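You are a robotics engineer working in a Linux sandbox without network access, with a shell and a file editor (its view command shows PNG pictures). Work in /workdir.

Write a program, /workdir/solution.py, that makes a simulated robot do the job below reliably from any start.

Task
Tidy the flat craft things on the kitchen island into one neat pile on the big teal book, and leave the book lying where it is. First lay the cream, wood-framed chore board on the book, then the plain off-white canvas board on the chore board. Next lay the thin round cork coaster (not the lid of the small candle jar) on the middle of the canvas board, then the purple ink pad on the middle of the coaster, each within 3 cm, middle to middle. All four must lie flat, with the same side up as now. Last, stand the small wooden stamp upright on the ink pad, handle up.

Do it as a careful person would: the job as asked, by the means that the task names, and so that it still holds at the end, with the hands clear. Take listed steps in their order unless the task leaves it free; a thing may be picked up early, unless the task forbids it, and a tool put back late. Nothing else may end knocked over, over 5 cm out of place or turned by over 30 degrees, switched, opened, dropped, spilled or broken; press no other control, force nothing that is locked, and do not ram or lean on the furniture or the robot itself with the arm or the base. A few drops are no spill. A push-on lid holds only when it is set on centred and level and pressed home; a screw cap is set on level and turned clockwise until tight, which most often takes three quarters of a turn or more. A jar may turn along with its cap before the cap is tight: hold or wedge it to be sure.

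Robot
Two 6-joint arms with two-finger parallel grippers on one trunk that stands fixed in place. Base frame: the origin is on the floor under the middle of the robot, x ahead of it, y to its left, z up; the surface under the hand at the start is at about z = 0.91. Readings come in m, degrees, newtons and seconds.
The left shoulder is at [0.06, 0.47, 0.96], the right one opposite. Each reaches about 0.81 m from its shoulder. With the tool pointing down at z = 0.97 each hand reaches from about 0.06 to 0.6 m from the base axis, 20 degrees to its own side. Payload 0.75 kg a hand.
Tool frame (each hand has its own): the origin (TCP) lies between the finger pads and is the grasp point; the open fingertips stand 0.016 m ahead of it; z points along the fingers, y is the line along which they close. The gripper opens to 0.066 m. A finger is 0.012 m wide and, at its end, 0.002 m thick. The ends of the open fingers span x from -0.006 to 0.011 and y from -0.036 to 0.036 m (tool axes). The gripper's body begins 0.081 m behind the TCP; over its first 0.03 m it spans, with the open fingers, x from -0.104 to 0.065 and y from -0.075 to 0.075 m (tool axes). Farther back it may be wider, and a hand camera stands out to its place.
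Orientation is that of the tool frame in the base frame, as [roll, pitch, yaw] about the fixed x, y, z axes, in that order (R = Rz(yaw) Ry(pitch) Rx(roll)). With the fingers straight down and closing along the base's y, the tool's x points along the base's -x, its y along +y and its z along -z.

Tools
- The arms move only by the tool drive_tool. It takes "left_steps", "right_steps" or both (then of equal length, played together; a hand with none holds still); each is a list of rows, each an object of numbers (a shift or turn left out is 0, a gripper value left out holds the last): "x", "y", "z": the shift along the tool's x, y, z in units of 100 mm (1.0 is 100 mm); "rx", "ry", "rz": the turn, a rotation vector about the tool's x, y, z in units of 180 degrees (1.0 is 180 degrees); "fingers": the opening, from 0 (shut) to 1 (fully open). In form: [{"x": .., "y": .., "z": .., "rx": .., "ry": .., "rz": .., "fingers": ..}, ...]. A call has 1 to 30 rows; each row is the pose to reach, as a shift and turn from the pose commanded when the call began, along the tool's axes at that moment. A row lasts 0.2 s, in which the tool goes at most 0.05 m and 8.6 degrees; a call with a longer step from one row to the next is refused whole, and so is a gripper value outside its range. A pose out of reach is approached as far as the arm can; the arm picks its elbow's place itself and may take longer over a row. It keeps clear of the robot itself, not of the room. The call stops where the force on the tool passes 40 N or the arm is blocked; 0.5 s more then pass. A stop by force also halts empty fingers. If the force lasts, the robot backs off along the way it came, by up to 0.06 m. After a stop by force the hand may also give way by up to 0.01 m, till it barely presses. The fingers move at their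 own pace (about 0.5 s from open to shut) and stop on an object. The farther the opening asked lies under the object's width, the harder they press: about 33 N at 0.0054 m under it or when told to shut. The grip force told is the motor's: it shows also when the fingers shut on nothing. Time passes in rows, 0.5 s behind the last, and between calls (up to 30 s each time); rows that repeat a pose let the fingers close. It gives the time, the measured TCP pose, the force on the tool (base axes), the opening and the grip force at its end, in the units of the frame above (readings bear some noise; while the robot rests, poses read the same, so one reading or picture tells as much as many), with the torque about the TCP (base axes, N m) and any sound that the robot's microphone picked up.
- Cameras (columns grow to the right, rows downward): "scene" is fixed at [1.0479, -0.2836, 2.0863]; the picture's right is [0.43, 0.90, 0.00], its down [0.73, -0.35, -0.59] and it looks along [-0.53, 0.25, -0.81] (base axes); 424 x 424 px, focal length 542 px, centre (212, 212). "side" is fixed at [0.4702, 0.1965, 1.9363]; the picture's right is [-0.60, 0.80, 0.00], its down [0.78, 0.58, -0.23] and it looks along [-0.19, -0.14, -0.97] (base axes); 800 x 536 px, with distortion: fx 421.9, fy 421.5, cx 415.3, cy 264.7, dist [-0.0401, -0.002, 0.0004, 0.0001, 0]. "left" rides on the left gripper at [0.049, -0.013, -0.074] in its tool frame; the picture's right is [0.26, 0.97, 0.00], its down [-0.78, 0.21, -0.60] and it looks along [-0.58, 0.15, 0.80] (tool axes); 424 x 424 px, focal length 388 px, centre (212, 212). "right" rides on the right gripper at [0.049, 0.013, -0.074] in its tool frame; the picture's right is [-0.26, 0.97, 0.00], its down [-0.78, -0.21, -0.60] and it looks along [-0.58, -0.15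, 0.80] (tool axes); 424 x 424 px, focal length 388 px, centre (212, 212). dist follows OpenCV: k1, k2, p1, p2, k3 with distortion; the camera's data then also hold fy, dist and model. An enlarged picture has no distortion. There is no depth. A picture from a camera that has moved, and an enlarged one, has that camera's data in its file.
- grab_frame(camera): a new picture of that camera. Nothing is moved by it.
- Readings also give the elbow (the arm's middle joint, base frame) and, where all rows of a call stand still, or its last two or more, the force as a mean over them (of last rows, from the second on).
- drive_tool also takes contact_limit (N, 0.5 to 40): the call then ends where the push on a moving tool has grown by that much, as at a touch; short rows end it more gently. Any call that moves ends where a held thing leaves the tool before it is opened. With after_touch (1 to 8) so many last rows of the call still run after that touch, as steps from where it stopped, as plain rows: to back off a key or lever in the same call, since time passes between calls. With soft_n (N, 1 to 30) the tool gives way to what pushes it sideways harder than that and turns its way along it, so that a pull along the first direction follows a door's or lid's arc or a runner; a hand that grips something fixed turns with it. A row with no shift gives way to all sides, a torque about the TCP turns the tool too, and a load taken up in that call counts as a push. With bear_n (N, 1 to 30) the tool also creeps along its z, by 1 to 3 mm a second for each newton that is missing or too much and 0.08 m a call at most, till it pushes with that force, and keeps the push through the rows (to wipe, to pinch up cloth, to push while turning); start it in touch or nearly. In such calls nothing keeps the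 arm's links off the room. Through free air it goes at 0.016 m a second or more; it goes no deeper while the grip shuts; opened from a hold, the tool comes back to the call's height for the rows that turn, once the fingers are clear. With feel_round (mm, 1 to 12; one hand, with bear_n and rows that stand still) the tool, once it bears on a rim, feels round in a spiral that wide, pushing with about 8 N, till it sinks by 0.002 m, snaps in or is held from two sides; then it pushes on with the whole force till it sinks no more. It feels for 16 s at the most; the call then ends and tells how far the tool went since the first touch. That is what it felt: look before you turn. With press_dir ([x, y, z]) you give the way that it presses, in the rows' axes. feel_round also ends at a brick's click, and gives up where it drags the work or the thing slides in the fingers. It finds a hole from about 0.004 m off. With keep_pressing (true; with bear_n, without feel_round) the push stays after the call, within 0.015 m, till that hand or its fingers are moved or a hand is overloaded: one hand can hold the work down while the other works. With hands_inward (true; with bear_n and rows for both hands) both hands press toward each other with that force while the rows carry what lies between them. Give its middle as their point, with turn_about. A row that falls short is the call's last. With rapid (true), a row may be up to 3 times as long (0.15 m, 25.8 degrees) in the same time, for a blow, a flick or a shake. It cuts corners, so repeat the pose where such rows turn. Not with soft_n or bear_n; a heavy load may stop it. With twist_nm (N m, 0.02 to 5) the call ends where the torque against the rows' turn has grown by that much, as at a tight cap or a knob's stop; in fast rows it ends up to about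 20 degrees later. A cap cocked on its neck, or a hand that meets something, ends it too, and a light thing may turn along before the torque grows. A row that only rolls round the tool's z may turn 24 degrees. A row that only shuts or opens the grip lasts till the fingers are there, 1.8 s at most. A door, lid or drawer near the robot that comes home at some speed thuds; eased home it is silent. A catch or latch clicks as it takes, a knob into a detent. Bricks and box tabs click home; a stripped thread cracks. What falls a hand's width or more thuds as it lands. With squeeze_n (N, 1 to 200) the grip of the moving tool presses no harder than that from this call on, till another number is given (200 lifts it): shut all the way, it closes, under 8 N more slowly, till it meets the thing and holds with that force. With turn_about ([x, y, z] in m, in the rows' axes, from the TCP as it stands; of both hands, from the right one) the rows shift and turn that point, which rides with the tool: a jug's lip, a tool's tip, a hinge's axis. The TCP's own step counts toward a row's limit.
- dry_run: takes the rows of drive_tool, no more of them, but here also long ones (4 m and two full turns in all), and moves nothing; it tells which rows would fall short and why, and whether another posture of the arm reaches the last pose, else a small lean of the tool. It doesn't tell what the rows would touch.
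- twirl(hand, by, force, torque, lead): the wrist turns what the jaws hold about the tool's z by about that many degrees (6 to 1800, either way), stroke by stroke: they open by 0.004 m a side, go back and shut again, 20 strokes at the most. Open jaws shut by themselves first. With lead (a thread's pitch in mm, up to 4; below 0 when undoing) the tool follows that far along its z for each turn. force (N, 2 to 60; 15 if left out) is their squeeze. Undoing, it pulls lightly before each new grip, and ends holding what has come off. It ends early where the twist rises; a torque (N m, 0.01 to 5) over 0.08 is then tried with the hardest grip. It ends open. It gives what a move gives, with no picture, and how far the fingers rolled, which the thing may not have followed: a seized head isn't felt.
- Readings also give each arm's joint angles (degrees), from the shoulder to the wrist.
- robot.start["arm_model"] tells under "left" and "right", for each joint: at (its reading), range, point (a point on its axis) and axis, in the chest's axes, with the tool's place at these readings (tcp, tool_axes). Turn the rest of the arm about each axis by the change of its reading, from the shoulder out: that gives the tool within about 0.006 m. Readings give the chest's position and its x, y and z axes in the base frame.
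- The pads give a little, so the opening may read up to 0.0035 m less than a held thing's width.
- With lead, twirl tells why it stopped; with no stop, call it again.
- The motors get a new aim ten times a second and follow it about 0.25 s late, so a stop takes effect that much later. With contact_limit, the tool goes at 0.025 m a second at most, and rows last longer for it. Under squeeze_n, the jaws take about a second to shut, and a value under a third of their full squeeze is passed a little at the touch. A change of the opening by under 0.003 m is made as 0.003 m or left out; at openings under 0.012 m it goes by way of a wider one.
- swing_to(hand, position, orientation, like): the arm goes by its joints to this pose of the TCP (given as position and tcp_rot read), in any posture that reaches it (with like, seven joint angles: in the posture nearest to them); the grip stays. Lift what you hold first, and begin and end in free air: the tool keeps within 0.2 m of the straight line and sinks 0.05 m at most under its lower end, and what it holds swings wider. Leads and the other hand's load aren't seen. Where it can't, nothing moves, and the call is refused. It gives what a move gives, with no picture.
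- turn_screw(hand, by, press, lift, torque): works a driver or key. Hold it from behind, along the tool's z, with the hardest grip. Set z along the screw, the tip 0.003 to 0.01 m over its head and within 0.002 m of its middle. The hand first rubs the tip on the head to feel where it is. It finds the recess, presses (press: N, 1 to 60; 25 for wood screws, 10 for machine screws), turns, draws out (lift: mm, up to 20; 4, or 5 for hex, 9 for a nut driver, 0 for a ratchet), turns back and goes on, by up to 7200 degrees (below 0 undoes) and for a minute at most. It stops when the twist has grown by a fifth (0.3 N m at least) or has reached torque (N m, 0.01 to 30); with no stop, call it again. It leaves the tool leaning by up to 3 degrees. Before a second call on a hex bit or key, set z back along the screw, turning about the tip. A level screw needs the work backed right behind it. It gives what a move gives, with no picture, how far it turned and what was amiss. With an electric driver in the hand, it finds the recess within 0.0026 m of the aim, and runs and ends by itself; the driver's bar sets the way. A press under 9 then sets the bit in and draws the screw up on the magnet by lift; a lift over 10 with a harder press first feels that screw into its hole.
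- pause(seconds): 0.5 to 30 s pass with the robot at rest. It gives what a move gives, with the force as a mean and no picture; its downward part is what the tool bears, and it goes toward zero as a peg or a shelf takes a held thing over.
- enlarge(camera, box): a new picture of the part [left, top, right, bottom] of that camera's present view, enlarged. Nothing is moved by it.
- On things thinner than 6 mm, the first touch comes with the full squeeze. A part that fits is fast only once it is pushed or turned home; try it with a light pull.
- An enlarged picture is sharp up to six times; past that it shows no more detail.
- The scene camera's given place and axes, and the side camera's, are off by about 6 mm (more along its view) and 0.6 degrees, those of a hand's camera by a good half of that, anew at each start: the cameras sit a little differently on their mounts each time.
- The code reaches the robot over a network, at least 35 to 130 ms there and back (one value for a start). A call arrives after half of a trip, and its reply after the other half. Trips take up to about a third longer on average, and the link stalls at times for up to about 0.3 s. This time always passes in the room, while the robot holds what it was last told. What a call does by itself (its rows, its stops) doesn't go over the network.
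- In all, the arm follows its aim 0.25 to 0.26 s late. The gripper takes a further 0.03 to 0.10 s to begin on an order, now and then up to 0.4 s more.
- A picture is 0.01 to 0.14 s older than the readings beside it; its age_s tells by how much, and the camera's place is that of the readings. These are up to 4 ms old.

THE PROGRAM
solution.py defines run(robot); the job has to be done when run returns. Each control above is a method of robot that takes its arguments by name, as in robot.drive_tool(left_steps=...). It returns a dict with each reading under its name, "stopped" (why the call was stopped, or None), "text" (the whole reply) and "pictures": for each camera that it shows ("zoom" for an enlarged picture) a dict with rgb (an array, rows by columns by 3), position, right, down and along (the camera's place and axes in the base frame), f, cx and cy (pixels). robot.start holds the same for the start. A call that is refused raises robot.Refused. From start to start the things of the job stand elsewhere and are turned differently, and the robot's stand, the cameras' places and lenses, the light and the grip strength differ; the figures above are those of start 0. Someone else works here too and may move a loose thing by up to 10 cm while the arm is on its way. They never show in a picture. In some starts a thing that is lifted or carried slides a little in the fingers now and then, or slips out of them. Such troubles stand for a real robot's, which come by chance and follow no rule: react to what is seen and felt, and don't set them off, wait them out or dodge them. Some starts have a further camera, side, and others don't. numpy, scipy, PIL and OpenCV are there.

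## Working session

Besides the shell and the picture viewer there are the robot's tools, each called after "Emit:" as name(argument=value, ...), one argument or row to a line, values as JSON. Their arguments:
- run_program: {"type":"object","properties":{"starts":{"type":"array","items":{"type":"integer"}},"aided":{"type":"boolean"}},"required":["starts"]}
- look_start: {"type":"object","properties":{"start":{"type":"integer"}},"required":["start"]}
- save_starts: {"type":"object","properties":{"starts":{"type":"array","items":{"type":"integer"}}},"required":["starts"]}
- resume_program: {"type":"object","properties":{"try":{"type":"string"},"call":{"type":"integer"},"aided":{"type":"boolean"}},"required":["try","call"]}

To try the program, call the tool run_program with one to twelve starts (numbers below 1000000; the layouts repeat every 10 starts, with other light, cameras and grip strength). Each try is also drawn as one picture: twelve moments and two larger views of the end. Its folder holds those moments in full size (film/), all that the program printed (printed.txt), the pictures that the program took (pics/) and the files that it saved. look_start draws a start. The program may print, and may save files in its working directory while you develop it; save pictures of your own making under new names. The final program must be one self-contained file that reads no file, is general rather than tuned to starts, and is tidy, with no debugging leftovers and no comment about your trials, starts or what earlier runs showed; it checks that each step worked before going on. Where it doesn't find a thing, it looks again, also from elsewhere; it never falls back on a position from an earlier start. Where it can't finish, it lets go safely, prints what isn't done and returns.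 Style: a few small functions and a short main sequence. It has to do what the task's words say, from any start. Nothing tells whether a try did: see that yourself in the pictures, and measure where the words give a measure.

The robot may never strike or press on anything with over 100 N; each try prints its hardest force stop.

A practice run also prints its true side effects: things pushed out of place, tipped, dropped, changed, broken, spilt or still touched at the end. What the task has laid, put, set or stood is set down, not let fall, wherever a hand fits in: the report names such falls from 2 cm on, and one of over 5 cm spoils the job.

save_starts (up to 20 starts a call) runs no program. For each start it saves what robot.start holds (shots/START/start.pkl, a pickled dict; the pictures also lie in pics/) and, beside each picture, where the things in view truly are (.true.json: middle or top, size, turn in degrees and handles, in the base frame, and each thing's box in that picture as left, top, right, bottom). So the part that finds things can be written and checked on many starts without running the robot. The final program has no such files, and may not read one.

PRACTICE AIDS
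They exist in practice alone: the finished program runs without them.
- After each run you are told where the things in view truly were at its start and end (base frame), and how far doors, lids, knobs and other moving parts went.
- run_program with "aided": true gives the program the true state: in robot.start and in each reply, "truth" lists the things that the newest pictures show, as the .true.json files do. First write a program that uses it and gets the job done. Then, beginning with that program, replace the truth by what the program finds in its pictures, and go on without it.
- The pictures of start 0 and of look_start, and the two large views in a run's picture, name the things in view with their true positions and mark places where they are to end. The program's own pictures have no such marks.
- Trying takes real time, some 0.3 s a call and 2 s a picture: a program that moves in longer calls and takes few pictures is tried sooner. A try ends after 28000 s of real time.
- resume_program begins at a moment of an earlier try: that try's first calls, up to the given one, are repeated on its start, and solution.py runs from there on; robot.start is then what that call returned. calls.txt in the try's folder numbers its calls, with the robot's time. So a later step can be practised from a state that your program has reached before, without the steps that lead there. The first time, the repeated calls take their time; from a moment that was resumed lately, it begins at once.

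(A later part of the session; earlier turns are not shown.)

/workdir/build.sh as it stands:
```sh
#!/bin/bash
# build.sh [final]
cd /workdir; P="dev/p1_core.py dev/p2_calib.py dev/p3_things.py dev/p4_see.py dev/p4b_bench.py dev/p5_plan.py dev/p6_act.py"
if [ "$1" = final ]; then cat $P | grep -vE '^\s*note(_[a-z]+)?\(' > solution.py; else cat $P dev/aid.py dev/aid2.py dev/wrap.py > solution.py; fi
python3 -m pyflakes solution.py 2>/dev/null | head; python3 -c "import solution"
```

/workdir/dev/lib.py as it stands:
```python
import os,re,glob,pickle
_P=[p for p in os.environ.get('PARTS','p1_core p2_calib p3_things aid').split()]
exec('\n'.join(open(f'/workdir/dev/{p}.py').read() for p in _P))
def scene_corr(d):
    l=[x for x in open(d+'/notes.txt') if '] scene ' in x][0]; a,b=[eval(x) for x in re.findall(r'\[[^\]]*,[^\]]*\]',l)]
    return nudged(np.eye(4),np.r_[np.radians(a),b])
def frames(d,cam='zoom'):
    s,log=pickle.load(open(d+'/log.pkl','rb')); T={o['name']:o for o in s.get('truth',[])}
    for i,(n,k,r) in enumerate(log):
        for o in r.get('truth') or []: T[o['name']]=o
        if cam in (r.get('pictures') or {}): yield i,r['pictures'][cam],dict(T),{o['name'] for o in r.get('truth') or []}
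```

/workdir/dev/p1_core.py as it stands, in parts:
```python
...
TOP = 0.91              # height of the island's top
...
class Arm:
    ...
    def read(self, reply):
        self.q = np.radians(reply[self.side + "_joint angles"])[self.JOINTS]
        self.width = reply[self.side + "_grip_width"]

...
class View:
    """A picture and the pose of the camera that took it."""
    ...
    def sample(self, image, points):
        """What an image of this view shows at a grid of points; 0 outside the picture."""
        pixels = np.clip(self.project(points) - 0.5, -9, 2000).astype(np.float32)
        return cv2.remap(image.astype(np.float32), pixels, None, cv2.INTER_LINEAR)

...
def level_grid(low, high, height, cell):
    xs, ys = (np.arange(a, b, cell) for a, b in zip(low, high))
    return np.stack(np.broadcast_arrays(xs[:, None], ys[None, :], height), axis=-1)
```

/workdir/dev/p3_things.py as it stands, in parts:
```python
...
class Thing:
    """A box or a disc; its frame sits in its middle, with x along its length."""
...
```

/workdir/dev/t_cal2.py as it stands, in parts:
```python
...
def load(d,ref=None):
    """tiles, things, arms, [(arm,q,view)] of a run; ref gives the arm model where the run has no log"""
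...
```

View /workdir/runs/021_start83/film.png

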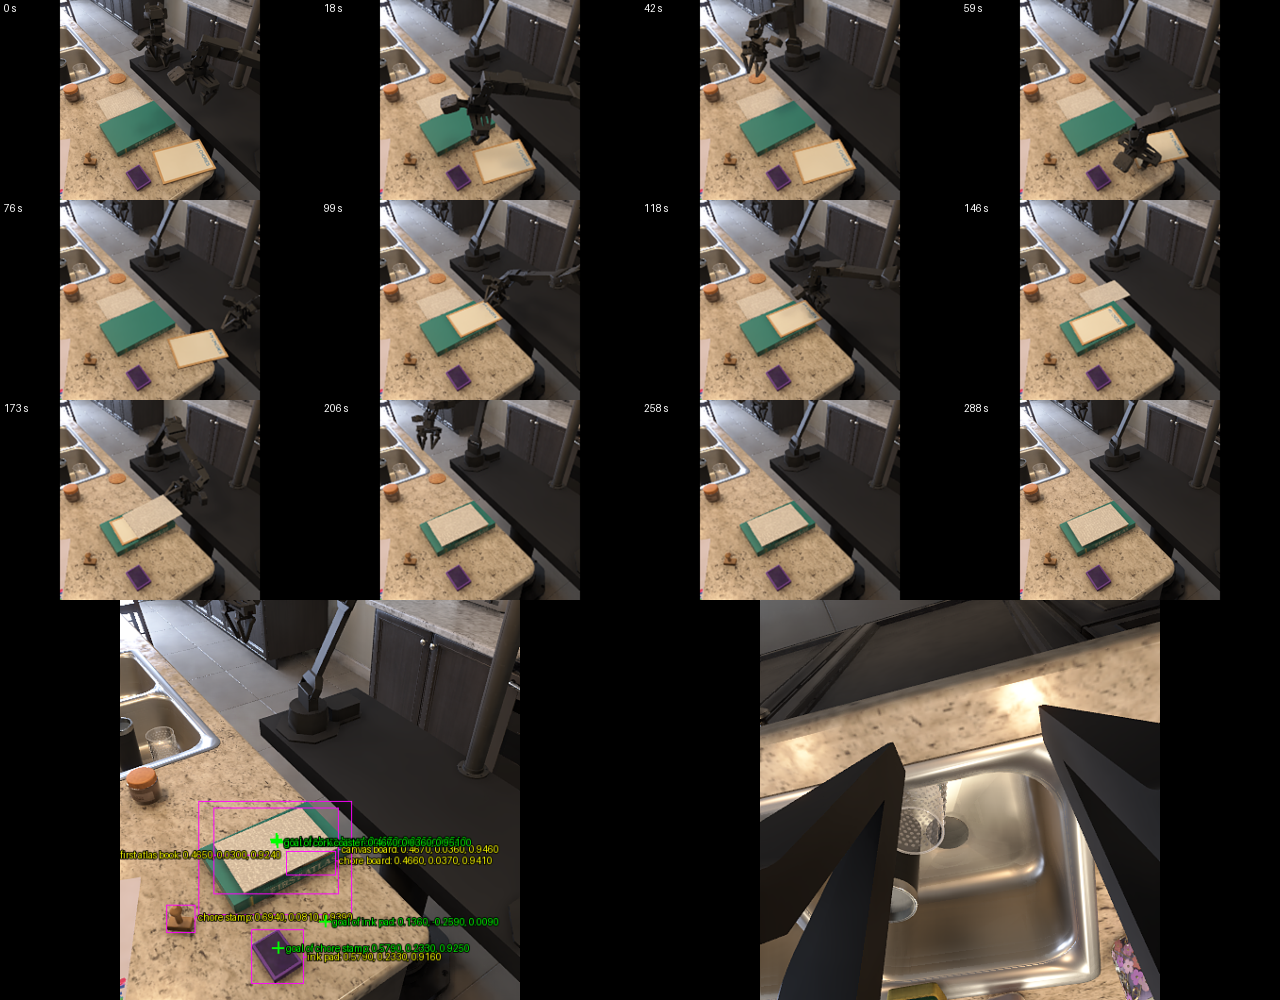

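```bash
cd /workdir && ls runs/021_start83 && ls runs/021_start83/pics | tail -70 | tr '\n' ' ' && tail -130 runs/021_start83/calls.txt | cut -c1-200; cat dev/seen.py
```

```text
calls.txt
film
film.png
pics
printed.txt
solution.py
309_zoom.json 309_zoom.png 310_zoom.json 310_zoom.png 311_zoom.json 311_zoom.png 312_zoom.json 312_zoom.png 313_zoom.json 313_zoom.png 314_zoom.json 314_zoom.png 315_zoom.json 315_zoom.png 316_zoom.json 316_zoom.png 317_zoom.json 317_zoom.png 321_zoom.json 321_zoom.png 323_zoom.json 323_zoom.png 326_zoom.json 326_zoom.png 332_zoom.json 332_zoom.png 333_zoom.json 333_zoom.png 334_zoom.json 334_zoom.png 335_zoom.json 335_zoom.png 336_zoom.json 336_zoom.png 337_zoom.json 337_zoom.png 338_zoom.json 338_zoom.png 339_zoom.json 339_zoom.png 340_zoom.json 340_zoom.png 341_zoom.json 341_zoom.png 342_zoom.json 342_zoom.png 343_zoom.json 343_zoom.png 344_zoom.json 344_zoom.png 345_zoom.json 345_zoom.png 346_zoom.json 346_zoom.png 349_left.json 349_left.png 352_left.json 352_left.png 355_left.json 355_left.png 359_left.json 359_left.png 363_right.json 363_right.png 366_right.json 366_right.png 369_right.json 369_right.png 372_right.json 372_right.png 209 191.2 s drive_tool
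210 192.2 s drive_tool
211 192.2 s enlarge
212 193.7 s drive_tool
213 195.4 s drive_tool
214 195.4 s enlarge
215 196.3 s drive_tool
216 196.4 s enlarge
217 197.2 s drive_tool
218 198.2 s drive_tool
219 199.5 s drive_tool
220 201.5 s swing_to
221 201.6 s enlarge
222 201.7 s enlarge
223 201.8 s enlarge
224 201.8 s enlarge
225 202.6 s enlarge
226 202.8 s enlarge
227 203.0 s enlarge
228 203.2 s enlarge
229 203.3 s enlarge
230 203.5 s enlarge
231 203.7 s enlarge
232 206.4 s swing_to
233 208.6 s drive_tool
234 208.6 s enlarge
235 210.9 s drive_tool
236 212.8 s swing_to
237 212.8 s enlarge
238 213.0 s enlarge
239 213.2 s enlarge
240 213.3 s enlarge
241 213.4 s enlarge
242 213.7 s enlarge
243 213.9 s enlarge
244 216.3 s swing_to
245 218.1 s drive_tool
246 218.1 s enlarge
247 219.2 s drive_tool
248 219.2 s enlarge
249 220.0 s drive_tool
250 221.0 s drive_tool
251 222.7 s drive_tool
252 224.4 s swing_to
253 224.4 s enlarge
254 224.6 s enlarge
255 224.6 s enlarge
256 224.7 s enlarge
257 225.4 s enlarge
258 225.6 s enlarge
259 225.8 s enlarge
260 225.9 s enlarge
261 226.1 s enlarge
262 226.3 s enlarge
263 226.5 s enlarge
264 229.2 s swing_to
265 231.0 s drive_tool
266 231.1 s enlarge
267 232.1 s drive_tool
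268 232.1 s enlarge
269 233.0 s drive_tool
270 233.9 s drive_tool
271 235.7 s drive_tool
272 237.9 s swing_to
273 237.9 s enlarge
274 238.1 s enlarge
275 238.1 s enlarge
276 238.1 s enlarge
277 238.9 s enlarge
278 239.1 s enlarge
279 239.2 s enlarge
280 239.4 s enlarge
281 239.6 s enlarge
282 239.8 s enlarge
283 239.9 s enlarge
284 240.1 s enlarge
285 240.3 s enlarge
286 242.7 s swing_to
287 244.4 s drive_tool
288 244.5 s enlarge
289 245.5 s drive_tool
290 245.6 s enlarge
291 246.8 s drive_tool
292 251.6 s drive_tool
293 251.6 s enlarge
294 252.4 s drive_tool
295 253.4 s drive_tool
296 255.3 s drive_tool
297 257.5 s swing_to
298 257.6 s enlarge
299 257.7 s enlarge
300 257.7 s enlarge
301 257.8 s enlarge
302 258.4 s enlarge
303 258.6 s enlarge
304 258.8 s enlarge
305 258.9 s enlarge
306 259.0 s enlarge
307 259.1 s enlarge
308 259.1 s enlarge
309 259.7 s enlarge
310 259.8 s enlarge
311 260.0 s enlarge
312 260.1 s enlarge
313 262.2 s swing_to
314 263.2 s pause
315 263.3 s grab_frame
316 265.3 s swing_to
317 266.3 s pause
318 266.4 s grab_frame
319 268.1 s swing_to
320 269.1 s pause
321 269.1 s grab_frame
322 271.0 s swing_to
323 272.0 s pause
324 272.0 s grab_frame
325 274.0 s swing_to
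326 276.5 s swing_to
327 277.5 s pause
328 277.6 s grab_frame
329 279.5 s swing_to
330 280.6 s pause
331 280.6 s grab_frame
332 282.3 s swing_to
333 283.3 s pause
334 283.4 s grab_frame
335 285.2 s swing_to
336 286.3 s pause
337 286.3 s grab_frame
338 288.3 s swing_to
import os; os.environ['PARTS']='p1_core p2_calib p3_things p4_see aid'
exec(open('/workdir/dev/lib.py').read())
import sys
_C={}
def load_run(d):
    if d not in _C:
        s,log=pickle.load(open(d+'/log.pkl','rb')); S=pickle.load(open(d+'/seen.pkl','rb')); T={o['name']:o for o in s.get('truth',[])}; out={}
        class Rb: start=s
        arms={k:Arm(Rb,k) for k in('left','right')}
        for k,a in arms.items(): a.offset,a.mount=S['arms'][k]
        seen={x[0]:x for x in S['seen']}
        for i,(n,k,r) in enumerate(log):
            for o in r.get('truth') or []: T[o['name']]=o
            if 'left_joint angles' in r and n not in('enlarge','grab_frame'):
                for a in arms.values(): a.read(r)
            if i in seen and i>45:
                _,tag,score,name,frame,guess,things=seen[i]
                if n=='enlarge': v=View(r['pictures']['zoom'],S['mount'],S['granite']['scene'])
                else:
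                    a=arms[k['camera']]; v=View(r['pictures'][a.side],a.mount,S['granite'][a.side]); v.frame=a.tool@np.linalg.inv(a.forward(a.q))@v.frame
                out[i+1]=dict(d=d,i=i+1,view=v,tag=tag,score=score,thing=Thing(name,frame),guess=None if guess is None else Thing(name,guess),others=[Thing(k,f) for k,f in things.items() if k!=name],truth=dict(T))
        _C[d]=out
    return _C[d]
def panel(c,extra=()):
    v=c['view']; im=v.rgb.copy(); L=np.repeat(np.uint8(127+127*likeness(v,c['guess'] or c['thing'],c['others']))[...,None],3,-1)
    for t,col in((c['guess'],(0,255,0)),(c['thing'],(255,0,0)),*[(e,(0,128,255)) for e in extra]):
        for part in t.parts() if t else ():
            cv2.polylines(L,[cv2.convexHull(np.int32(v.project(part)))],True,col,1)
    cv2.putText(im,f"{c['d'][-7:]} {c['i']} {c['thing'].name} {c['score']:.2f}",(5,20),0,.6,(255,255,0)); return np.vstack([im,L])
def sheet(ps,f='/tmp/s.png'):
    im=np.hstack(ps); k=min(1,1600/im.shape[1]); cv2.imwrite(f,cv2.resize(im,None,fx=k,fy=k,interpolation=cv2.INTER_AREA)[...,::-1])
if __name__=='__main__':
    ps=[]
    for a in sys.argv[1:]:
        if '_' in a: d='/workdir/runs/'+a
        else: ps.append(panel(load_run(d)[int(a)]))
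    sheet(ps)
```

```bash
cd /workdir && ls runs/021_start83/pics | grep png | tr '\n' ' '; sed -n 1,12p runs/021_start83/calls.txt; cat dev/pic.py; cat runs/021_start83/printed.txt; cat dev/wrap.py dev/aid.py dev/aid2.py
```

```text
000_left.png 000_right.png 000_scene.png 000_side.png 003_zoom.png 004_zoom.png 005_zoom.png 006_zoom.png 007_zoom.png 009_zoom.png 010_zoom.png 011_zoom.png 013_zoom.png 014_zoom.png 015_zoom.png 019_left.png 022_left.png 026_left.png 029_left.png 034_right.png 038_right.png 041_right.png 045_right.png 050_zoom.png 051_zoom.png 052_zoom.png 053_zoom.png 054_zoom.png 055_zoom.png 056_zoom.png 057_zoom.png 058_zoom.png 059_zoom.png 063_zoom.png 065_zoom.png 068_zoom.png 074_zoom.png 075_zoom.png 076_zoom.png 077_zoom.png 078_zoom.png 080_zoom.png 081_zoom.png 082_zoom.png 083_zoom.png 084_zoom.png 085_zoom.png 086_zoom.png 087_zoom.png 088_zoom.png 094_zoom.png 096_zoom.png 105_zoom.png 123_zoom.png 124_zoom.png 125_zoom.png 126_zoom.png 127_zoom.png 128_zoom.png 129_zoom.png 130_zoom.png 131_zoom.png 132_zoom.png 133_zoom.png 137_zoom.png 141_zoom.png 145_zoom.png 147_zoom.png 153_zoom.png 154_zoom.png 155_zoom.png 156_zoom.png 157_zoom.png 158_zoom.png 159_zoom.png 160_zoom.png 161_zoom.png 162_zoom.png 163_zoom.png 167_zoom.png 169_zoom.png 173_zoom.png 178_zoom.png 179_zoom.png 180_zoom.png 181_zoom.png 182_zoom.png 183_zoom.png 184_zoom.png 186_zoom.png 187_zoom.png 188_zoom.png 189_zoom.png 190_zoom.png 191_zoom.png 192_zoom.png 197_zoom.png 199_zoom.png 207_zoom.png 223_zoom.png 224_zoom.png 225_zoom.png 226_zoom.png 227_zoom.png 228_zoom.png 229_zoom.png 230_zoom.png 231_zoom.png 232_zoom.png 233_zoom.png 236_zoom.png 239_zoom.png 243_zoom.png 245_zoom.png 250_zoom.png 251_zoom.png 252_zoom.png 253_zoom.png 254_zoom.png 255_zoom.png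 256_zoom.png 257_zoom.png 258_zoom.png 259_zoom.png 260_zoom.png 264_zoom.png 267_zoom.png 268_zoom.png 269_zoom.png 270_zoom.png 271_zoom.png 272_zoom.png 273_zoom.png 277_zoom.png 279_zoom.png 284_zoom.png 285_zoom.png 286_zoom.png 287_zoom.png 288_zoom.png 289_zoom.png 290_zoom.png 291_zoom.png 292_zoom.png 293_zoom.png 294_zoom.png 298_zoom.png 300_zoom.png 305_zoom.png 306_zoom.png 307_zoom.png 308_zoom.png 309_zoom.png 310_zoom.png 311_zoom.png 312_zoom.png 313_zoom.png 314_zoom.png 315_zoom.png 316_zoom.png 317_zoom.png 321_zoom.png 323_zoom.png 326_zoom.png 332_zoom.png 333_zoom.png 334_zoom.png 335_zoom.png 336_zoom.png 337_zoom.png 338_zoom.png 339_zoom.png 340_zoom.png 341_zoom.png 342_zoom.png 343_zoom.png 344_zoom.png 345_zoom.png 346_zoom.png 349_left.png 352_left.png 355_left.png 359_left.png 363_right.png 366_right.png 369_right.png 372_right.png 1 1.9 s swing_to
2 4.0 s swing_to
3 4.1 s enlarge
4 4.1 s enlarge
5 4.2 s enlarge
6 4.2 s enlarge
7 5.8 s enlarge
8 7.4 s enlarge
9 9.9 s enlarge
10 11.3 s enlarge
11 13.1 s enlarge
12 14.9 s enlarge
import os; os.environ['PARTS']='p1_core p2_calib p3_things p4_see aid'
exec(open('/workdir/dev/lib.py').read().replace("exec('\\n'.join(open(f'/workdir/dev/{p}.py').read() for p in _P))","exec('\\n'.join(open(f'/workdir/dev/{p}.py').read().split('_SEEN=[]')[0] for p in _P))"))
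import json,sys
def pic(d,n,cam='zoom'):
    f=f'/workdir/runs/{d}/pics/{n:03d}_{cam}'; p=json.load(open(f+'.json')); p['rgb']=cv2.imread(f+'.png')[...,::-1].copy(); return p
def view(d,n):
    return View(pic(d,n),np.eye(4),granite_tint([View(pic(d,3))]))
def panel(v,g,others=(),**k):
    s,t=locate(v,g,others,**k)
    im=v.rgb.copy(); L=np.repeat(np.uint8(127+127*likeness(v,g,others))[...,None],3,-1)
    for t_,col in((g,(0,255,0)),(t,(255,0,0))):
        for part in t_.parts(): cv2.polylines(L,[cv2.convexHull(np.int32(v.project(part)))],True,col,1)
    cv2.putText(im,f"{g.name} {s:.2f}",(5,20),0,.6,(255,255,0)); return np.vstack([im,L])
def sheet(ps,f='/tmp/s.png'):
    im=np.hstack(ps); k=min(1,1700/im.shape[1]); cv2.imwrite(f,cv2.resize(im,None,fx=k,fy=k,interpolation=cv2.INTER_AREA)[...,::-1])
def T(n,x,y,z,yaw): return Thing(n,pose([x,y,z],rot_z(math.radians(yaw))))
Looking again: the coaster has moved.
Looking again: the coaster has moved.
Looking again: the coaster has moved.
Not finished, as the coaster is not to be found. Still to go on the pile: coaster, ink pad, stamp.

# ======== dev wrapper
import pickle as _pk, traceback as _tb, time as _time, os as _os
class _Stop(BaseException): pass
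class _Rec:
    def __init__(s,robot):
        s._r=robot; s.start=robot.start; s.Refused=robot.Refused; s.log=[]; s.truth={}; s.old=[]; s.opts={}
        if robot.start.get('time_s',0)>0 or 'arm_model' not in robot.start:
            d,n,*o=open('/workdir/dev/replay.txt').read().split()
            s.start,old=_pk.load(open(f'/workdir/runs/{d}/log.pkl','rb')); s.old=old[:int(n)]; s.opts=dict(x.split('=') for x in o)
        s._t(s.start)
    def _t(s,r):
        for o in r.get('truth',[]) or []: s.truth[o['name']]=o
    def __getattr__(s,name):
        f=getattr(s._r,name)
        def g(**k):
            if len(s.log)<len(s.old):
                n,_,r=s.old[len(s.log)]
                assert n==name,('replay differs',len(s.log),n,name)
                if 'refused' in r: s.log.append((name,k,r)); raise s.Refused(r['refused'])
            else:
                try: r=f(**k)
                except s.Refused as e: s.log.append((name,k,{'refused':str(e)})); note('REFUSED',name,str(e)[:200]); raise
            s._t(r)
            if 'time_s' in r: s.last=r
            if r.get('sound'): note('SOUND',r['sound'])
            if r.get('stopped'): note('STOPPED',r['stopped'])
            s.log.append((name,k,{a:b for a,b in r.items() if a!='text'})); return r
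        return g
_LINES=[]
def note(*a):
    _LINES.append(f'[{len(_REC.log)}] '+' '.join(str(np.round(x,4).tolist()) if isinstance(x,(np.ndarray,float)) else str(x) for x in a))
    if _REC.opts.get('until') and len(_REC.log)>len(_REC.old) and _REC.opts['until']==a[0]: raise _Stop
_print=print
def print(*a): note('PRINT',*a); _print(*[str(x)[:150] for x in a])
_run=run
def run(robot):
    global _REC
    _REC=_Rec(robot); t=_time.time()
    try: _run(_REC)
    except _Stop: pass
    except Exception: note(_tb.format_exc()); _print(_tb.format_exc()[-300:])
    note('real',round(_time.time()-t),'cpu',round(_time.process_time()))
    open('notes.txt','w').write('\n'.join(_LINES)+'\n')
    if _REC.old: _print('\n'.join(l[:200] for l in _LINES if int(l[1:l.index(']')])>len(_REC.old))[-2500:])
    _pk.dump((_REC.start,_REC.log),open('log.pkl','wb'))
    if _BENCH: b=_BENCH[0]; _pk.dump(dict(seen=_SEEN,mount=b.mount,granite=b.granite,front=b.front,arms={a.side:(a.offset,a.mount) for a in b.arms}),open('seen.pkl','wb'))

# ======== dev aid
NAMES={'book':'first atlas book','chore board':'chore board','canvas board':'canvas board','coaster':'cork coaster','ink pad':'ink pad','stamp':'chore stamp','candle':'cork candle lid'}
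def tthing(truth,n):
    o=truth[NAMES[n]]; yaw=math.radians(o['yaw']+(90 if n=='chore board' else 0)); c=list(o['centre'])
    if n=='candle': c[2]=0.944
    return Thing(n,pose(c,rot_z(math.radians(1) if n=='book' else yaw)))
def _true(name):
    o=_REC.truth.get(NAMES[name]); return o
def note_seen(tag,score,thing,guess=None):
    o=_true(thing.name); x=[]
    if guess is not None: x+=['vs guess',((thing.centre-guess.centre)*1000).round().astype(int).tolist(),round(math.degrees(wrap(thing.yaw-guess.yaw,math.pi)))]
    if o: t=tthing(_REC.truth,thing.name); x+=['vs truth',((thing.centre-t.centre)*1000).round().astype(int).tolist(),0 if t.round else round(math.degrees(wrap(thing.yaw-t.yaw,math.pi))),'tilt',o['tilt']]
    note('     ',tag,thing.name,round(float(score),2),thing.centre.round(3),round(math.degrees(thing.yaw)),'tilt %d'%math.degrees(thing.tilt) if thing.tilt>.01 else '',*x)
    _SEEN.append((len(_REC.log)-1,tag,float(score),thing.name,thing.frame,None if guess is None else guess.frame,{k:t.frame for k,t in _BENCH[0].things.items()}))
_SEEN=[]; _BENCH=[]
_binit=Bench.__init__
def _init(self,robot): _binit(self,robot); _BENCH.append(self)
Bench.__init__=_init
def note_arm(a,tag):
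    note('  ',tag.ljust(8),'tip',apply(a.tool,[0,0,TIP]),'miss',(a.tool-a.true_pose(a.goal))[:3,3],'F',_REC.last.get(a.side+'_ft_force'),'w',a.width)
def note_survey(b):
    for a in b.arms: note(a.side,np.degrees(a.offset).round(2),a.mount[:3,3],np.degrees(turn_of(a.mount[:3,:3])))
    note('scene',np.degrees(turn_of(b.mount[:3,:3])),b.mount[:3,3]); note('front',np.array(b.front),'cpu',round(_time.process_time()))
def note_move(m):
    if isinstance(m,Slide): note(type(m).__name__,m.thing.name,m.arm.side,np.array(m.place[:2]),m.opening,m.axes[:,2],'cpu',round(_time.process_time()))
    else: note('CARRY',m.thing.name,m.arm.side,np.degrees([m.yaw,m.twist,m.dip]).round(),m.clearance,'cpu',round(_time.process_time()))
```

```bash
cd /workdir && python3 - <<'EOF'
import cv2, numpy as np
ns=[254,255,256,257,258,264,269,270,277,279,286,287,288,298,300,307,308,309,321,323,326]
ims=[]
for n in ns:
    im=cv2.imread(f'runs/021_start83/pics/{n:03d}_zoom.png'); im=cv2.resize(im,(260,260),interpolation=cv2.INTER_AREA)
    cv2.putText(im,str(n),(4,16),0,.6,(0,255,255),2); ims.append(im)
rows=[np.hstack(ims[i:i+7]) for i in range(0,21,7)]
cv2.imwrite('/tmp/s.png',np.vstack(rows))
EOF
```

```text
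(no output)
```

View /tmp/s.png

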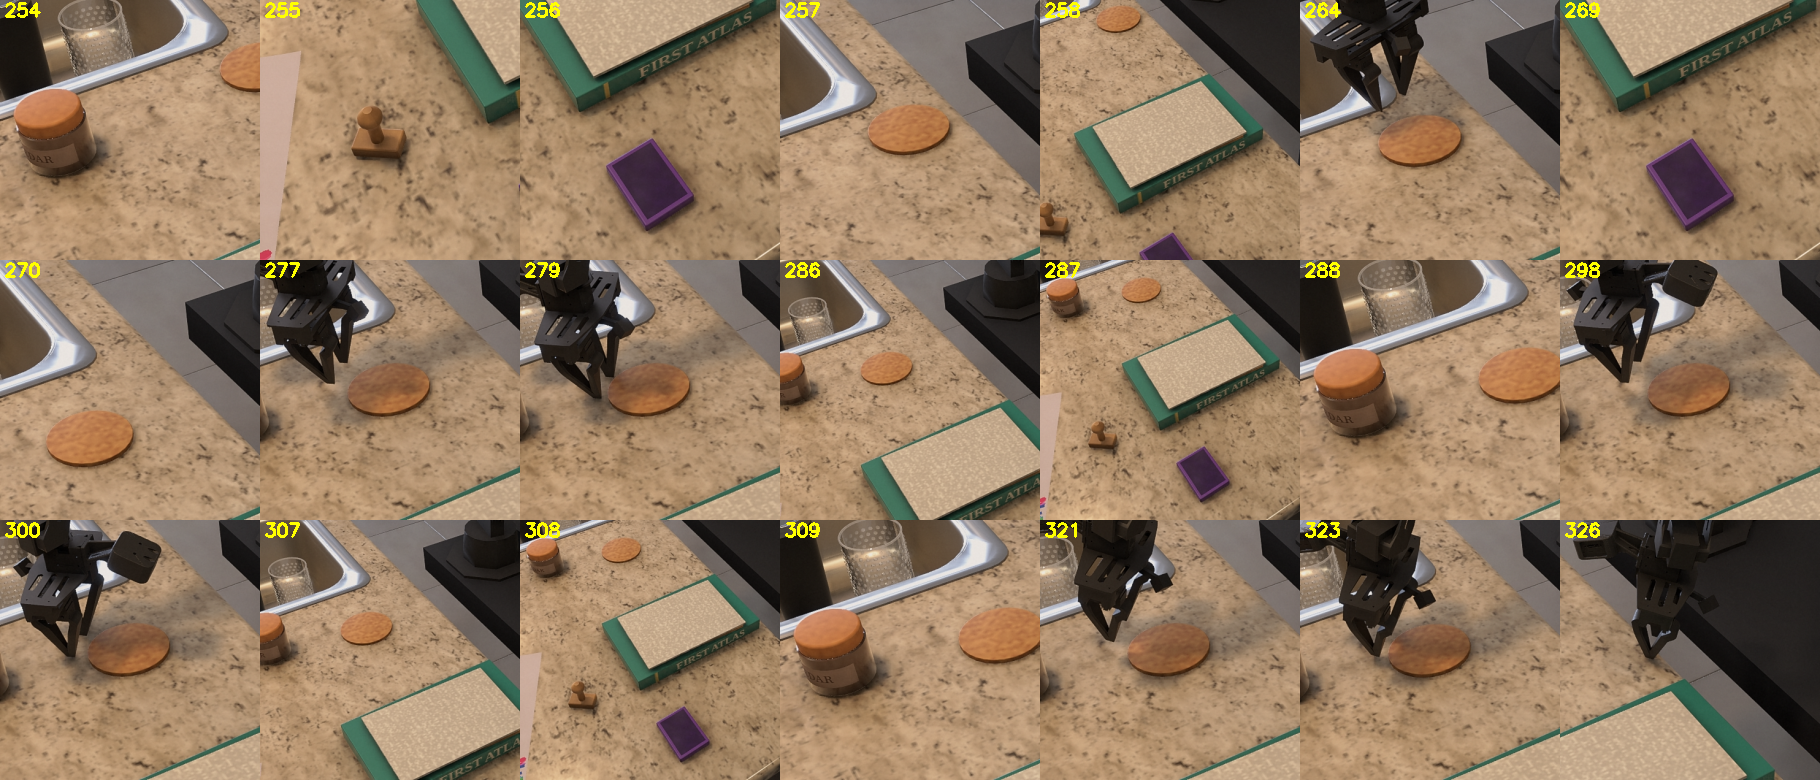

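```bash
cd /workdir && cp solution.py dev/old/final_v2.py && ./build.sh && cat dev/replay.txt
```

```text
014_start21 105 until=STATE
```

Emit:
run_program(
  starts=[83,89],
  aided=true,
)

```text
start 83: the program ran to its end; ended at 281 s after 329 calls; force stops 0; side effects: cork coaster on the floor; cork coaster was dropped, not set down; picture: runs/022_start83/film.png
truly, at the start (base frame, m): chore board middle [0.407, 0.263, 0.913], turned 74.0 degrees; first atlas book middle [0.465, 0.03, 0.924], turned -179.0 degrees; canvas board middle [0.446, -0.152, 0.912], turned -2.0 degrees; cork coaster middle [0.382, -0.343, 0.913], turned -135.0 degrees; ink pad middle [0.579, 0.233, 0.916], turned 91.0 degrees; chore stamp middle [0.694, 0.081, 0.939], turned 142.0 degrees; gadget drawer middle [0.548, -0.029, 0.768], slid to 0.0 (shut 0.0, open 0.42)
truly, at the end (base frame, m): chore board middle [0.467, 0.043, 0.941], turned 86.0 degrees; first atlas book middle [0.465, 0.03, 0.924], turned -94.0 degrees; canvas board middle [0.469, 0.043, 0.946], turned 0.0 degrees; cork coaster middle [0.055, -0.239, 0.042], turned 66.0 degrees; ink pad middle [0.579, 0.233, 0.916], turned 91.0 degrees; chore stamp middle [0.694, 0.081, 0.939], turned 142.0 degrees
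truly, parts that move: gadget drawer slides from 0 (shut) to 420 (open) mm: 0 at the start, 0 to 0 on the way, 0 at the end
Looking again: the chore board has moved.
Looking again: the coaster has moved.
Not finished, as the coaster is not to be found. Still to go on the pile: coaster, ink pad, stamp.

start 89: the program ran to its end; ended at 374 s after 384 calls; force stops 0; side effects: none; picture: runs/022_start89/film.png
truly, at the start (base frame, m): chore board middle [0.404, 0.263, 0.913], turned -106.0 degrees; first atlas book middle [0.415, 0.03, 0.924], turned -179.0 degrees; canvas board middle [0.39, -0.19, 0.912], turned 90.0 degrees; cork coaster middle [0.448, -0.356, 0.913], turned 84.0 degrees; ink pad middle [0.662, 0.242, 0.916], turned -154.0 degrees; chore stamp middle [0.624, 0.113, 0.939], turned 41.0 degrees; cork candle lid middle [0.58, -0.315, 0.968], turned 90.0 degrees; cedar candle middle [0.58, -0.315, 0.935], turned 115.0 degrees
truly, at the end (base frame, m): chore board middle [0.418, 0.031, 0.941], turned -91.0 degrees; first atlas book middle [0.415, 0.03, 0.924], turned 114.0 degrees; canvas board middle [0.416, 0.026, 0.946], turned -179.0 degrees; cork coaster middle [0.418, 0.024, 0.951], turned 88.0 degrees; ink pad middle [0.419, 0.025, 0.96], turned -180.0 degrees; chore stamp middle [0.419, 0.023, 0.995], turned 41.0 degrees; cork candle lid middle [0.58, -0.315, 0.968], turned 90.0 degrees; cedar candle middle [0.58, -0.315, 0.935], turned 115.0 degrees
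truly, parts that move: thermometer power key slides from 0 (shut) to 2 (open) mm: -0 at the start, -0 to -0 on the way, -0 at the end
Looking again: the left arm was stopped: stopped in row 5 (left hand): the held thing left the tool; the commanded pose is now the measured one.
The pile stands.
```

```bash
cd /workdir && head -40 runs/022_start83/notes.txt | cut -c1-190; echo ...; awk '/STATE coaster/{f=1} f' runs/022_start83/notes.txt | cut -c1-200 | head -70; grep -E "coaster|candle" runs/022_start83/notes.txt | cut -c1-160 | head -40
```

```text
[7]       check book 0.74 [0.473, 0.04, 0.924] 0  vs truth [8, 10, 0] -1 tilt 90
[8]       check chore board 0.77 [0.414, 0.27, 0.913] -16  vs truth [7, 7, 0] 0 tilt 0
[9]       check canvas board 0.4 [0.453, -0.142, 0.912] -2  vs truth [7, 10, 0] 0 tilt 0
[10]       check coaster 0.42 [0.39, -0.33, 0.913] 0  vs truth [8, 13, 0] 0 tilt 0
[11]       check ink pad 0.75 [0.586, 0.241, 0.916] -88  vs truth [7, 8, 0] 1 tilt 0
[12]       check stamp 0.78 [0.701, 0.09, 0.939] -48  vs truth [7, 9, 0] -10 tilt 0
[13]       check candle 0.22 [0.636, -0.318, 0.944] 0 
[26] speckles left [80, 51, 80, 80]
[39] speckles right [80, 80, 66]
[42]       check candle 0.22 [0.63, -0.322, 0.944] 0  vs truth [0, -7, 0] 0 tilt 0
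[43]       check stamp 0.77 [0.695, 0.087, 0.939] -44  vs truth [1, 6, 0] -6 tilt 0
[44]       check ink pad 0.79 [0.58, 0.237, 0.916] -88  vs truth [1, 4, 0] 1 tilt 0
[45]       check coaster 0.46 [0.383, -0.336, 0.913] 0  vs truth [1, 7, 0] 0 tilt 0
[46]       check canvas board 0.45 [0.446, -0.147, 0.912] -2  vs truth [0, 5, 0] 0 tilt 0
[47]       check chore board 0.75 [0.407, 0.266, 0.913] -16  vs truth [0, 3, 0] 0 tilt 0
[48]       check book 0.6 [0.466, 0.044, 0.924] -1  vs truth [1, 14, 0] -2 tilt 90
[51] left [-0.43, -0.16, -0.0, 0.38, 0.3, -7.54] [0.0002, 0.0023, -0.0035] [-0.0966, -0.0058, 0.061]
[51] right [-1.16, -0.24, -0.25, 4.1, 0.29, -0.79] [-0.0022, -0.0015, 0.0017] [0.0542, -0.1268, -0.0842]
[51] scene [0.1794, 0.0811, -0.0705] [0.0016, -0.0022, 0.0042]
[51] front [-0.0, 0.263] cpu 17
[51] STATE chore board [-0.059, 0.222, -0.028] -15
[51] Push chore board left [0.33, 0.2442] 0.0403 [0.0, 0.0, -1.0] cpu 17
[54]       glance scene chore board 0.55 [0.406, 0.267, 0.913] -16  vs guess [-1, 1, 0] 0 vs truth [-1, 4, 0] 0 tilt 0
[56]       glance scene chore board 0.34 [0.406, 0.268, 0.913] -16  vs guess [0, 1, 0] 0 vs truth [-1, 5, 0] 0 tilt 0
[57]    pressed  tip [0.5143, 0.3019, 0.9112] miss [0.003, 0.0032, 0.0022] F [23.3, -6.6, 4.2] w 0.0401
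[58]    slid     tip [0.4384, 0.2778, 0.911] miss [0.0031, 0.003, 0.002] F [17.4, -7.0, 3.0] w 0.0401
[59]       glance scene chore board 0.5 [0.329, 0.251, 0.913] -18  vs guess [-1, 7, 0] -2 vs truth [0, 3, 0] 1 tilt 0
[64]       check candle 0.17 [0.633, -0.296, 0.944] 0  vs truth [3, 19, 0] 0 tilt 0
[68]       check candle 0.17 [0.634, -0.279, 0.944] 0  vs truth [4, 36, 0] 0 tilt 0
[69]       check candle 0.21 [0.63, -0.321, 0.944] 0  vs truth [0, -6, 0] 0 tilt 0
[70]       check stamp 0.81 [0.695, 0.087, 0.939] -44  vs truth [1, 6, 0] -6 tilt 0
[71]       check ink pad 0.77 [0.58, 0.237, 0.916] -88  vs truth [1, 4, 0] 1 tilt 0
[72]       check coaster 0.46 [0.383, -0.336, 0.913] 0  vs truth [1, 7, 0] 0 tilt 0
[73]       check canvas board 0.46 [0.446, -0.147, 0.912] -2  vs truth [0, 5, 0] 0 tilt 0
[74]       check chore board 0.64 [0.328, 0.25, 0.913] -18  vs truth [0, 3, 0] 1 tilt 0
[75]       check book 0.66 [0.466, 0.044, 0.924] 0  vs truth [1, 14, 0] -1 tilt 90
[75] STATE chore board [-0.138, 0.2062, -0.028] -18
[75] CARRY chore board left [0.0, 18.0, 14.0] 0.016 cpu 21
[79]       glance scene chore board 0.65 [0.328, 0.25, 0.913] -18  vs guess [0, 0, 0] 0 vs truth [0, 3, 0] 1 tilt 0
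[81]       glance scene chore board 0.65 [0.328, 0.25, 0.913] -18  vs guess [0, 0, 0] 0 vs truth [0, 3, 0] 1 tilt 0
...
[249] STATE coaster [-0.0872, -0.3845, -0.038] -1
[249] Push coaster right [0.284, -0.115] 0.04 [0.0, -0.0, -1.0] cpu 43
[252]       glance scene coaster 0.16 [0.382, -0.347, 0.913] 0  vs guess [-1, -11, 0] 0 vs truth [0, -4, 0] 0 tilt 0
[258]       glance scene coaster 0.26 [0.383, -0.339, 0.913] 0  vs guess [1, 8, 0] 0 vs truth [1, 4, 0] 0 tilt 0
[260] PRINT Looking again: the coaster has moved.
[263]       check candle 0.16 [0.634, -0.279, 0.944] 0  vs truth [4, 36, 0] 0 tilt 0
[267]       check candle 0.16 [0.634, -0.279, 0.944] 0  vs truth [4, 36, 0] 0 tilt 0
[268]       check candle 0.2 [0.63, -0.321, 0.944] 0  vs truth [0, -6, 0] 0 tilt 0
[269]       check stamp 0.8 [0.695, 0.087, 0.939] -44  vs truth [1, 6, 0] -6 tilt 0
[270]       check ink pad 0.79 [0.58, 0.237, 0.916] -88  vs truth [1, 4, 0] 1 tilt 0
[271]       check coaster 0.44 [0.383, -0.336, 0.913] 0  vs truth [1, 7, 0] 0 tilt 0
[272]       check canvas board 0.55 [0.47, 0.048, 0.946] 1  vs truth [1, 5, 0] 1 tilt 0
[273]       check chore board 0.0 [0.469, 0.047, 0.941] -4  vs truth [2, 4, 0] 0 tilt 0
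[274]       check book 0.63 [0.466, 0.036, 0.924] 0  vs truth [1, 6, 0] -1 tilt 90
[274] STATE coaster [-0.0872, -0.3845, -0.038] -1
[274] Push coaster right [0.284, -0.115] 0.04 [-0.0, 0.0, -1.0] cpu 46
[277]       glance scene coaster 0.19 [0.382, -0.347, 0.913] 0  vs guess [-1, -11, 0] 0 vs truth [0, -4, 0] 0 tilt 0
[279]       glance scene coaster 0.23 [0.381, -0.346, 0.913] 0  vs guess [-1, 1, 0] 0 vs truth [-1, -3, 0] 0 tilt 0
[280]    pressed  tip [0.4057, -0.3992, 0.915] miss [0.0042, -0.0068, 0.006] F [12.6, -2.6, 4.2] w 0.0401
[281]    slid     tip [0.307, -0.164, 0.9109] miss [0.0025, -0.0032, 0.0019] F [-6.2, -13.9, 1.3] w 0.0399
[282]       glance scene coaster 0.0 [0.199, -0.217, 0.913] 0  vs guess [-85, -102, 0] 0 vs truth [-73, -83, 859] 0 tilt 74
[287]       check candle 0.16 [0.635, -0.275, 0.944] 0  vs truth [5, 40, 0] 0 tilt 0
[291]       check candle 0.16 [0.634, -0.279, 0.944] 0  vs truth [4, 36, 0] 0 tilt 0
[292]       check candle 0.16 [0.633, -0.296, 0.944] 0  vs truth [3, 19, 0] 0 tilt 0
[293]       check candle 0.21 [0.63, -0.321, 0.944] 0  vs truth [0, -6, 0] 0 tilt 0
[294]       check stamp 0.81 [0.695, 0.087, 0.939] -44  vs truth [1, 6, 0] -6 tilt 0
[295]       check ink pad 0.79 [0.58, 0.237, 0.916] -88  vs truth [1, 4, 0] 1 tilt 0
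[296]       check coaster 0.0 [0.189, -0.194, 0.913] 0  vs truth [134, 45, 871] 0 tilt 59
[300]       check coaster 0.0 [0.171, -0.227, 0.913] 0  vs truth [116, 12, 871] 0 tilt 59
[301]       check canvas board 0.55 [0.47, 0.048, 0.946] 1  vs truth [1, 5, 0] 1 tilt 0
[302]       check chore board 0.0 [0.469, 0.047, 0.941] -4  vs truth [2, 4, 0] 0 tilt 0
[303]       check book 0.63 [0.466, 0.036, 0.924] 0  vs truth [1, 6, 0] -1 tilt 90
[329] PRINT Not finished, as the coaster is not to be found. Still to go on the pile: coaster, ink pad, stamp.
[329] real 700 cpu 52
[10]       check coaster 0.42 [0.39, -0.33, 0.913] 0  vs truth [8, 13, 0] 0 tilt 0
[13]       check candle 0.22 [0.636, -0.318, 0.944] 0 
[42]       check candle 0.22 [0.63, -0.322, 0.944] 0  vs truth [0, -7, 0] 0 tilt 0
[45]       check coaster 0.46 [0.383, -0.336, 0.913] 0  vs truth [1, 7, 0] 0 tilt 0
[64]       check candle 0.17 [0.633, -0.296, 0.944] 0  vs truth [3, 19, 0] 0 tilt 0
[68]       check candle 0.17 [0.634, -0.279, 0.944] 0  vs truth [4, 36, 0] 0 tilt 0
[69]       check candle 0.21 [0.63, -0.321, 0.944] 0  vs truth [0, -6, 0] 0 tilt 0
[72]       check coaster 0.46 [0.383, -0.336, 0.913] 0  vs truth [1, 7, 0] 0 tilt 0
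[104]       check candle 0.17 [0.633, -0.296, 0.944] 0  vs truth [3, 19, 0] 0 tilt 0
[108]       check candle 0.21 [0.63, -0.32, 0.944] 0  vs truth [0, -5, 0] 0 tilt 0
[111]       check coaster 0.45 [0.383, -0.336, 0.913] 0  vs truth [1, 7, 0] 0 tilt 0
[124]       check candle 0.16 [0.635, -0.289, 0.944] 0  vs truth [5, 26, 0] 0 tilt 0
[128]       check candle 0.16 [0.634, -0.279, 0.944] 0  vs truth [4, 36, 0] 0 tilt 0
[129]       check candle 0.21 [0.63, -0.321, 0.944] 0  vs truth [0, -6, 0] 0 tilt 0
[132]       check coaster 0.46 [0.383, -0.336, 0.913] 0  vs truth [1, 7, 0] 0 tilt 0
[150]       check candle 0.17 [0.635, -0.277, 0.944] 0  vs truth [5, 38, 0] 0 tilt 0
[154]       check candle 0.21 [0.63, -0.321, 0.944] 0  vs truth [0, -6, 0] 0 tilt 0
[157]       check coaster 0.45 [0.383, -0.336, 0.913] 0  vs truth [1, 7, 0] 0 tilt 0
[173]       check candle 0.16 [0.635, -0.289, 0.944] 0  vs truth [5, 26, 0] 0 tilt 0
[177]       check candle 0.16 [0.634, -0.278, 0.944] 0  vs truth [4, 37, 0] 0 tilt 0
[178]       check candle 0.16 [0.633, -0.296, 0.944] 0  vs truth [3, 19, 0] 0 tilt 0
[179]       check candle 0.21 [0.63, -0.321, 0.944] 0  vs truth [0, -6, 0] 0 tilt 0
[182]       check coaster 0.45 [0.383, -0.336, 0.913] 0  vs truth [1, 7, 0] 0 tilt 0
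[212]       check candle 0.17 [0.633, -0.296, 0.944] 0  vs truth [3, 19, 0] 0 tilt 0
[216]       check candle 0.16 [0.634, -0.279, 0.944] 0  vs truth [4, 36, 0] 0 tilt 0
[217]       check candle 0.2 [0.63, -0.32, 0.944] 0  vs truth [0, -5, 0] 0 tilt 0
[220]       check coaster 0.44 [0.383, -0.336, 0.913] 0  vs truth [1, 7, 0] 0 tilt 0
[238]       check candle 0.16 [0.633, -0.296, 0.944] 0  vs truth [3, 19, 0] 0 tilt 0
[242]       check candle 0.16 [0.634, -0.279, 0.944] 0  vs truth [4, 36, 0] 0 tilt 0
[243]       check candle 0.21 [0.63, -0.321, 0.944] 0  vs truth [0, -6, 0] 0 tilt 0
[246]       check coaster 0.44 [0.383, -0.336, 0.913] 0  vs truth [1, 7, 0] 0 tilt 0
[249] STATE coaster [-0.0872, -0.3845, -0.038] -1
[249] Push coaster right [0.284, -0.115] 0.04 [0.0, -0.0, -1.0] cpu 43
[252]       glance scene coaster 0.16 [0.382, -0.347, 0.913] 0  vs guess [-1, -11, 0] 0 vs truth [0, -4, 0] 0 tilt 0
[258]       glance scene coaster 0.26 [0.383, -0.339, 0.913] 0  vs guess [1, 8, 0] 0 vs truth [1, 4, 0] 0 tilt 0
[260] PRINT Looking again: the coaster has moved.
[263]       check candle 0.16 [0.634, -0.279, 0.944] 0  vs truth [4, 36, 0] 0 tilt 0
[267]       check candle 0.16 [0.634, -0.279, 0.944] 0  vs truth [4, 36, 0] 0 tilt 0
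[268]       check candle 0.2 [0.63, -0.321, 0.944] 0  vs truth [0, -6, 0] 0 tilt 0
[271]       check coaster 0.44 [0.383, -0.336, 0.913] 0  vs truth [1, 7, 0] 0 tilt 0
```

```bash
cd /workdir && for d in runs/020_* runs/022_*; do echo $d $(grep -m1 "front" $d/notes.txt | cut -c1-40) $(grep -m2 "check book" $d/notes.txt | tail -1 | cut -c10-80) $(grep -m2 "check coaster" $d/notes.txt | tail -1| cut -c10-32) $(grep -m1 "Push coaster" $d/notes.txt | cut -c1-50); done; python3 dev/seen.py 022_start83 245 252 258 277 279 282
```

```text
runs/020_start60 [51] front [-0.012, 0.259] cpu 15 check book 0.7 [0.41, 0.083, 0.924] 0 vs truth [-5, 3, 0] -1 tilt 90 check coaster 0.66 [0 [211] Push coaster right [0.2808, -0.0675] 0.04 [0
runs/020_start61 [51] front [-0.0, 0.257] cpu 14 check book 0.71 [0.41, 0.028, 0.924] 0 vs truth [-5, -2, 0] -1 tilt check coaster 0.62 [0 [215] Push coaster right [0.278, -0.1229] 0.04 [0.
runs/020_start62 [51] front [-0.0, 0.259] cpu 14 check book 0.65 [0.415, 0.082, 0.924] 0 vs truth [0, 2, 0] -1 tilt 9 check coaster 0.59 [0 [215] Push coaster right [0.28, -0.07] 0.04 [0.0,
runs/020_start63 [51] front [-0.0, 0.31] cpu 15 check book 0.68 [0.461, 0.032, 0.924] 0 vs truth [-4, 2, 0] -1 tilt check coaster 0.58 [0 [225] Push coaster right [0.331, -0.1195] 0.04 [0.
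runs/020_start64 [51] front [-0.012, 0.265] cpu 14 check book 0.81 [0.417, 0.085, 0.924] 0 vs truth [2, 5, 0] -1 tilt 9 check coaster 0.67 [0 [194] Push coaster right [0.2868, -0.0669] 0.04 [0
runs/020_start65 [51] front [-0.0, 0.261] cpu 12 check book 0.7 [0.413, 0.079, 0.924] 0 vs truth [-2, -1, 0] -1 tilt check coaster 0.74 [0 [214] Push coaster right [0.282, -0.072] 0.04 [0.0
runs/020_start66 [51] front [0.003, 0.255] cpu 14 check book 0.72 [0.408, 0.133, 0.924] 0 vs truth [-7, 3, 0] -1 tilt check coaster 0.78 [0 [237] Push coaster right [0.2759, -0.0184] 0.04 [0
runs/020_start67 [51] front [-0.0, 0.306] cpu 14 check book 0.76 [0.459, 0.082, 0.924] 0 vs truth [-6, 2, 0] -1 tilt check coaster 0.82 [0 [203] Push coaster right [0.327, -0.069] 0.04 [0.0
runs/020_start68 [51] front [-0.003, 0.264] cpu 15 check book 0.63 [0.416, 0.086, 0.924] 0 vs truth [1, 6, 0] -1 tilt 9 check coaster 0.69 [0 [223] Push coaster right [0.2852, -0.0697] 0.04 [0
runs/020_start69 [51] front [0.015, 0.259] cpu 14 check book 0.77 [0.413, 0.028, 0.924] 0 vs truth [-2, -2, 0] -1 tilt check coaster 0.75 [0 [209] Push coaster right [0.2781, -0.1267] 0.04 [0
runs/020_start72 [51] front [-0.0, 0.262] cpu 14 check book 0.75 [0.414, 0.082, 0.924] 0 vs truth [-1, 2, 0] -1 tilt check coaster 0.68 [0 [192] Push coaster right [0.283, -0.0681] 0.04 [0.
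runs/020_start75 [51] front [-0.003, 0.261] cpu 15 check book 0.76 [0.414, 0.081, 0.924] 0 vs truth [-1, 1, 0] -1 tilt check coaster 0.74 [0 [218] Push coaster right [0.2822, -0.0704] 0.04 [0
runs/022_start83 [51] front [-0.0, 0.263] cpu 17 check book 0.6 [0.466, 0.044, 0.924] -1 vs truth [1, 14, 0] -2 tilt check coaster 0.46 [0 [249] Push coaster right [0.284, -0.115] 0.04 [0.0
runs/022_start89 [51] front [0.015, 0.259] cpu 17 check book 0.7 [0.413, 0.028, 0.924] -1 vs truth [-2, -2, 0] -2 tilt check coaster 0.67 [0 [207] Push coaster right [0.278, -0.1313] 0.04 [0.
```

```bash
cd /workdir && cat dev/lib.py; cat > dev/t_edge.py <<'EOF'
exec(open('/workdir/dev/seen.py').read().split("if __name__")[0])
def load_edge(d):
    s,log=pickle.load(open(d+'/log.pkl','rb')); S=pickle.load(open(d+'/seen.pkl','rb'))
    n=int([l for l in open(d+'/notes.txt') if ' front ' in l][0].split(']')[0][1:])
    views=[View(log[i][2]['pictures']['zoom'],S['mount'],S['granite']['scene']) for i in (n-3,n-2)]
    last=[x for x in S['seen'] if x[0]<n][-1]; things=[Thing(k,f) for k,f in last[6].items()]
    T={o['name']:o for o in s.get('truth',[])}
    return views,things,T
if __name__=='__main__':
    ims=[]
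    for d in sys.argv[1:]:
        views,things,T=load_edge('/workdir/runs/'+d)
        grid=level_grid((0.15,-0.45),(0.45,0.45),TOP,0.001)
        ims.append(np.hstack([np.uint8(np.dstack([v.sample(v.rgb[...,c],grid) for c in range(3)])) for v in views[::-1]]))
    cv2.imwrite('/tmp/s.png',np.vstack(ims)[...,::-1])
EOF
python3 dev/t_edge.py 022_start83 020_start63 020_start67
```

```text
import os,re,glob,pickle
_P=[p for p in os.environ.get('PARTS','p1_core p2_calib p3_things aid').split()]
exec('\n'.join(open(f'/workdir/dev/{p}.py').read() for p in _P))
def scene_corr(d):
    l=[x for x in open(d+'/notes.txt') if '] scene ' in x][0]; a,b=[eval(x) for x in re.findall(r'\[[^\]]*,[^\]]*\]',l)]
    return nudged(np.eye(4),np.r_[np.radians(a),b])
def frames(d,cam='zoom'):
    s,log=pickle.load(open(d+'/log.pkl','rb')); T={o['name']:o for o in s.get('truth',[])}
    for i,(n,k,r) in enumerate(log):
        for o in r.get('truth') or []: T[o['name']]=o
        if cam in (r.get('pictures') or {}): yield i,r['pictures'][cam],dict(T),{o['name'] for o in r.get('truth') or []}
```

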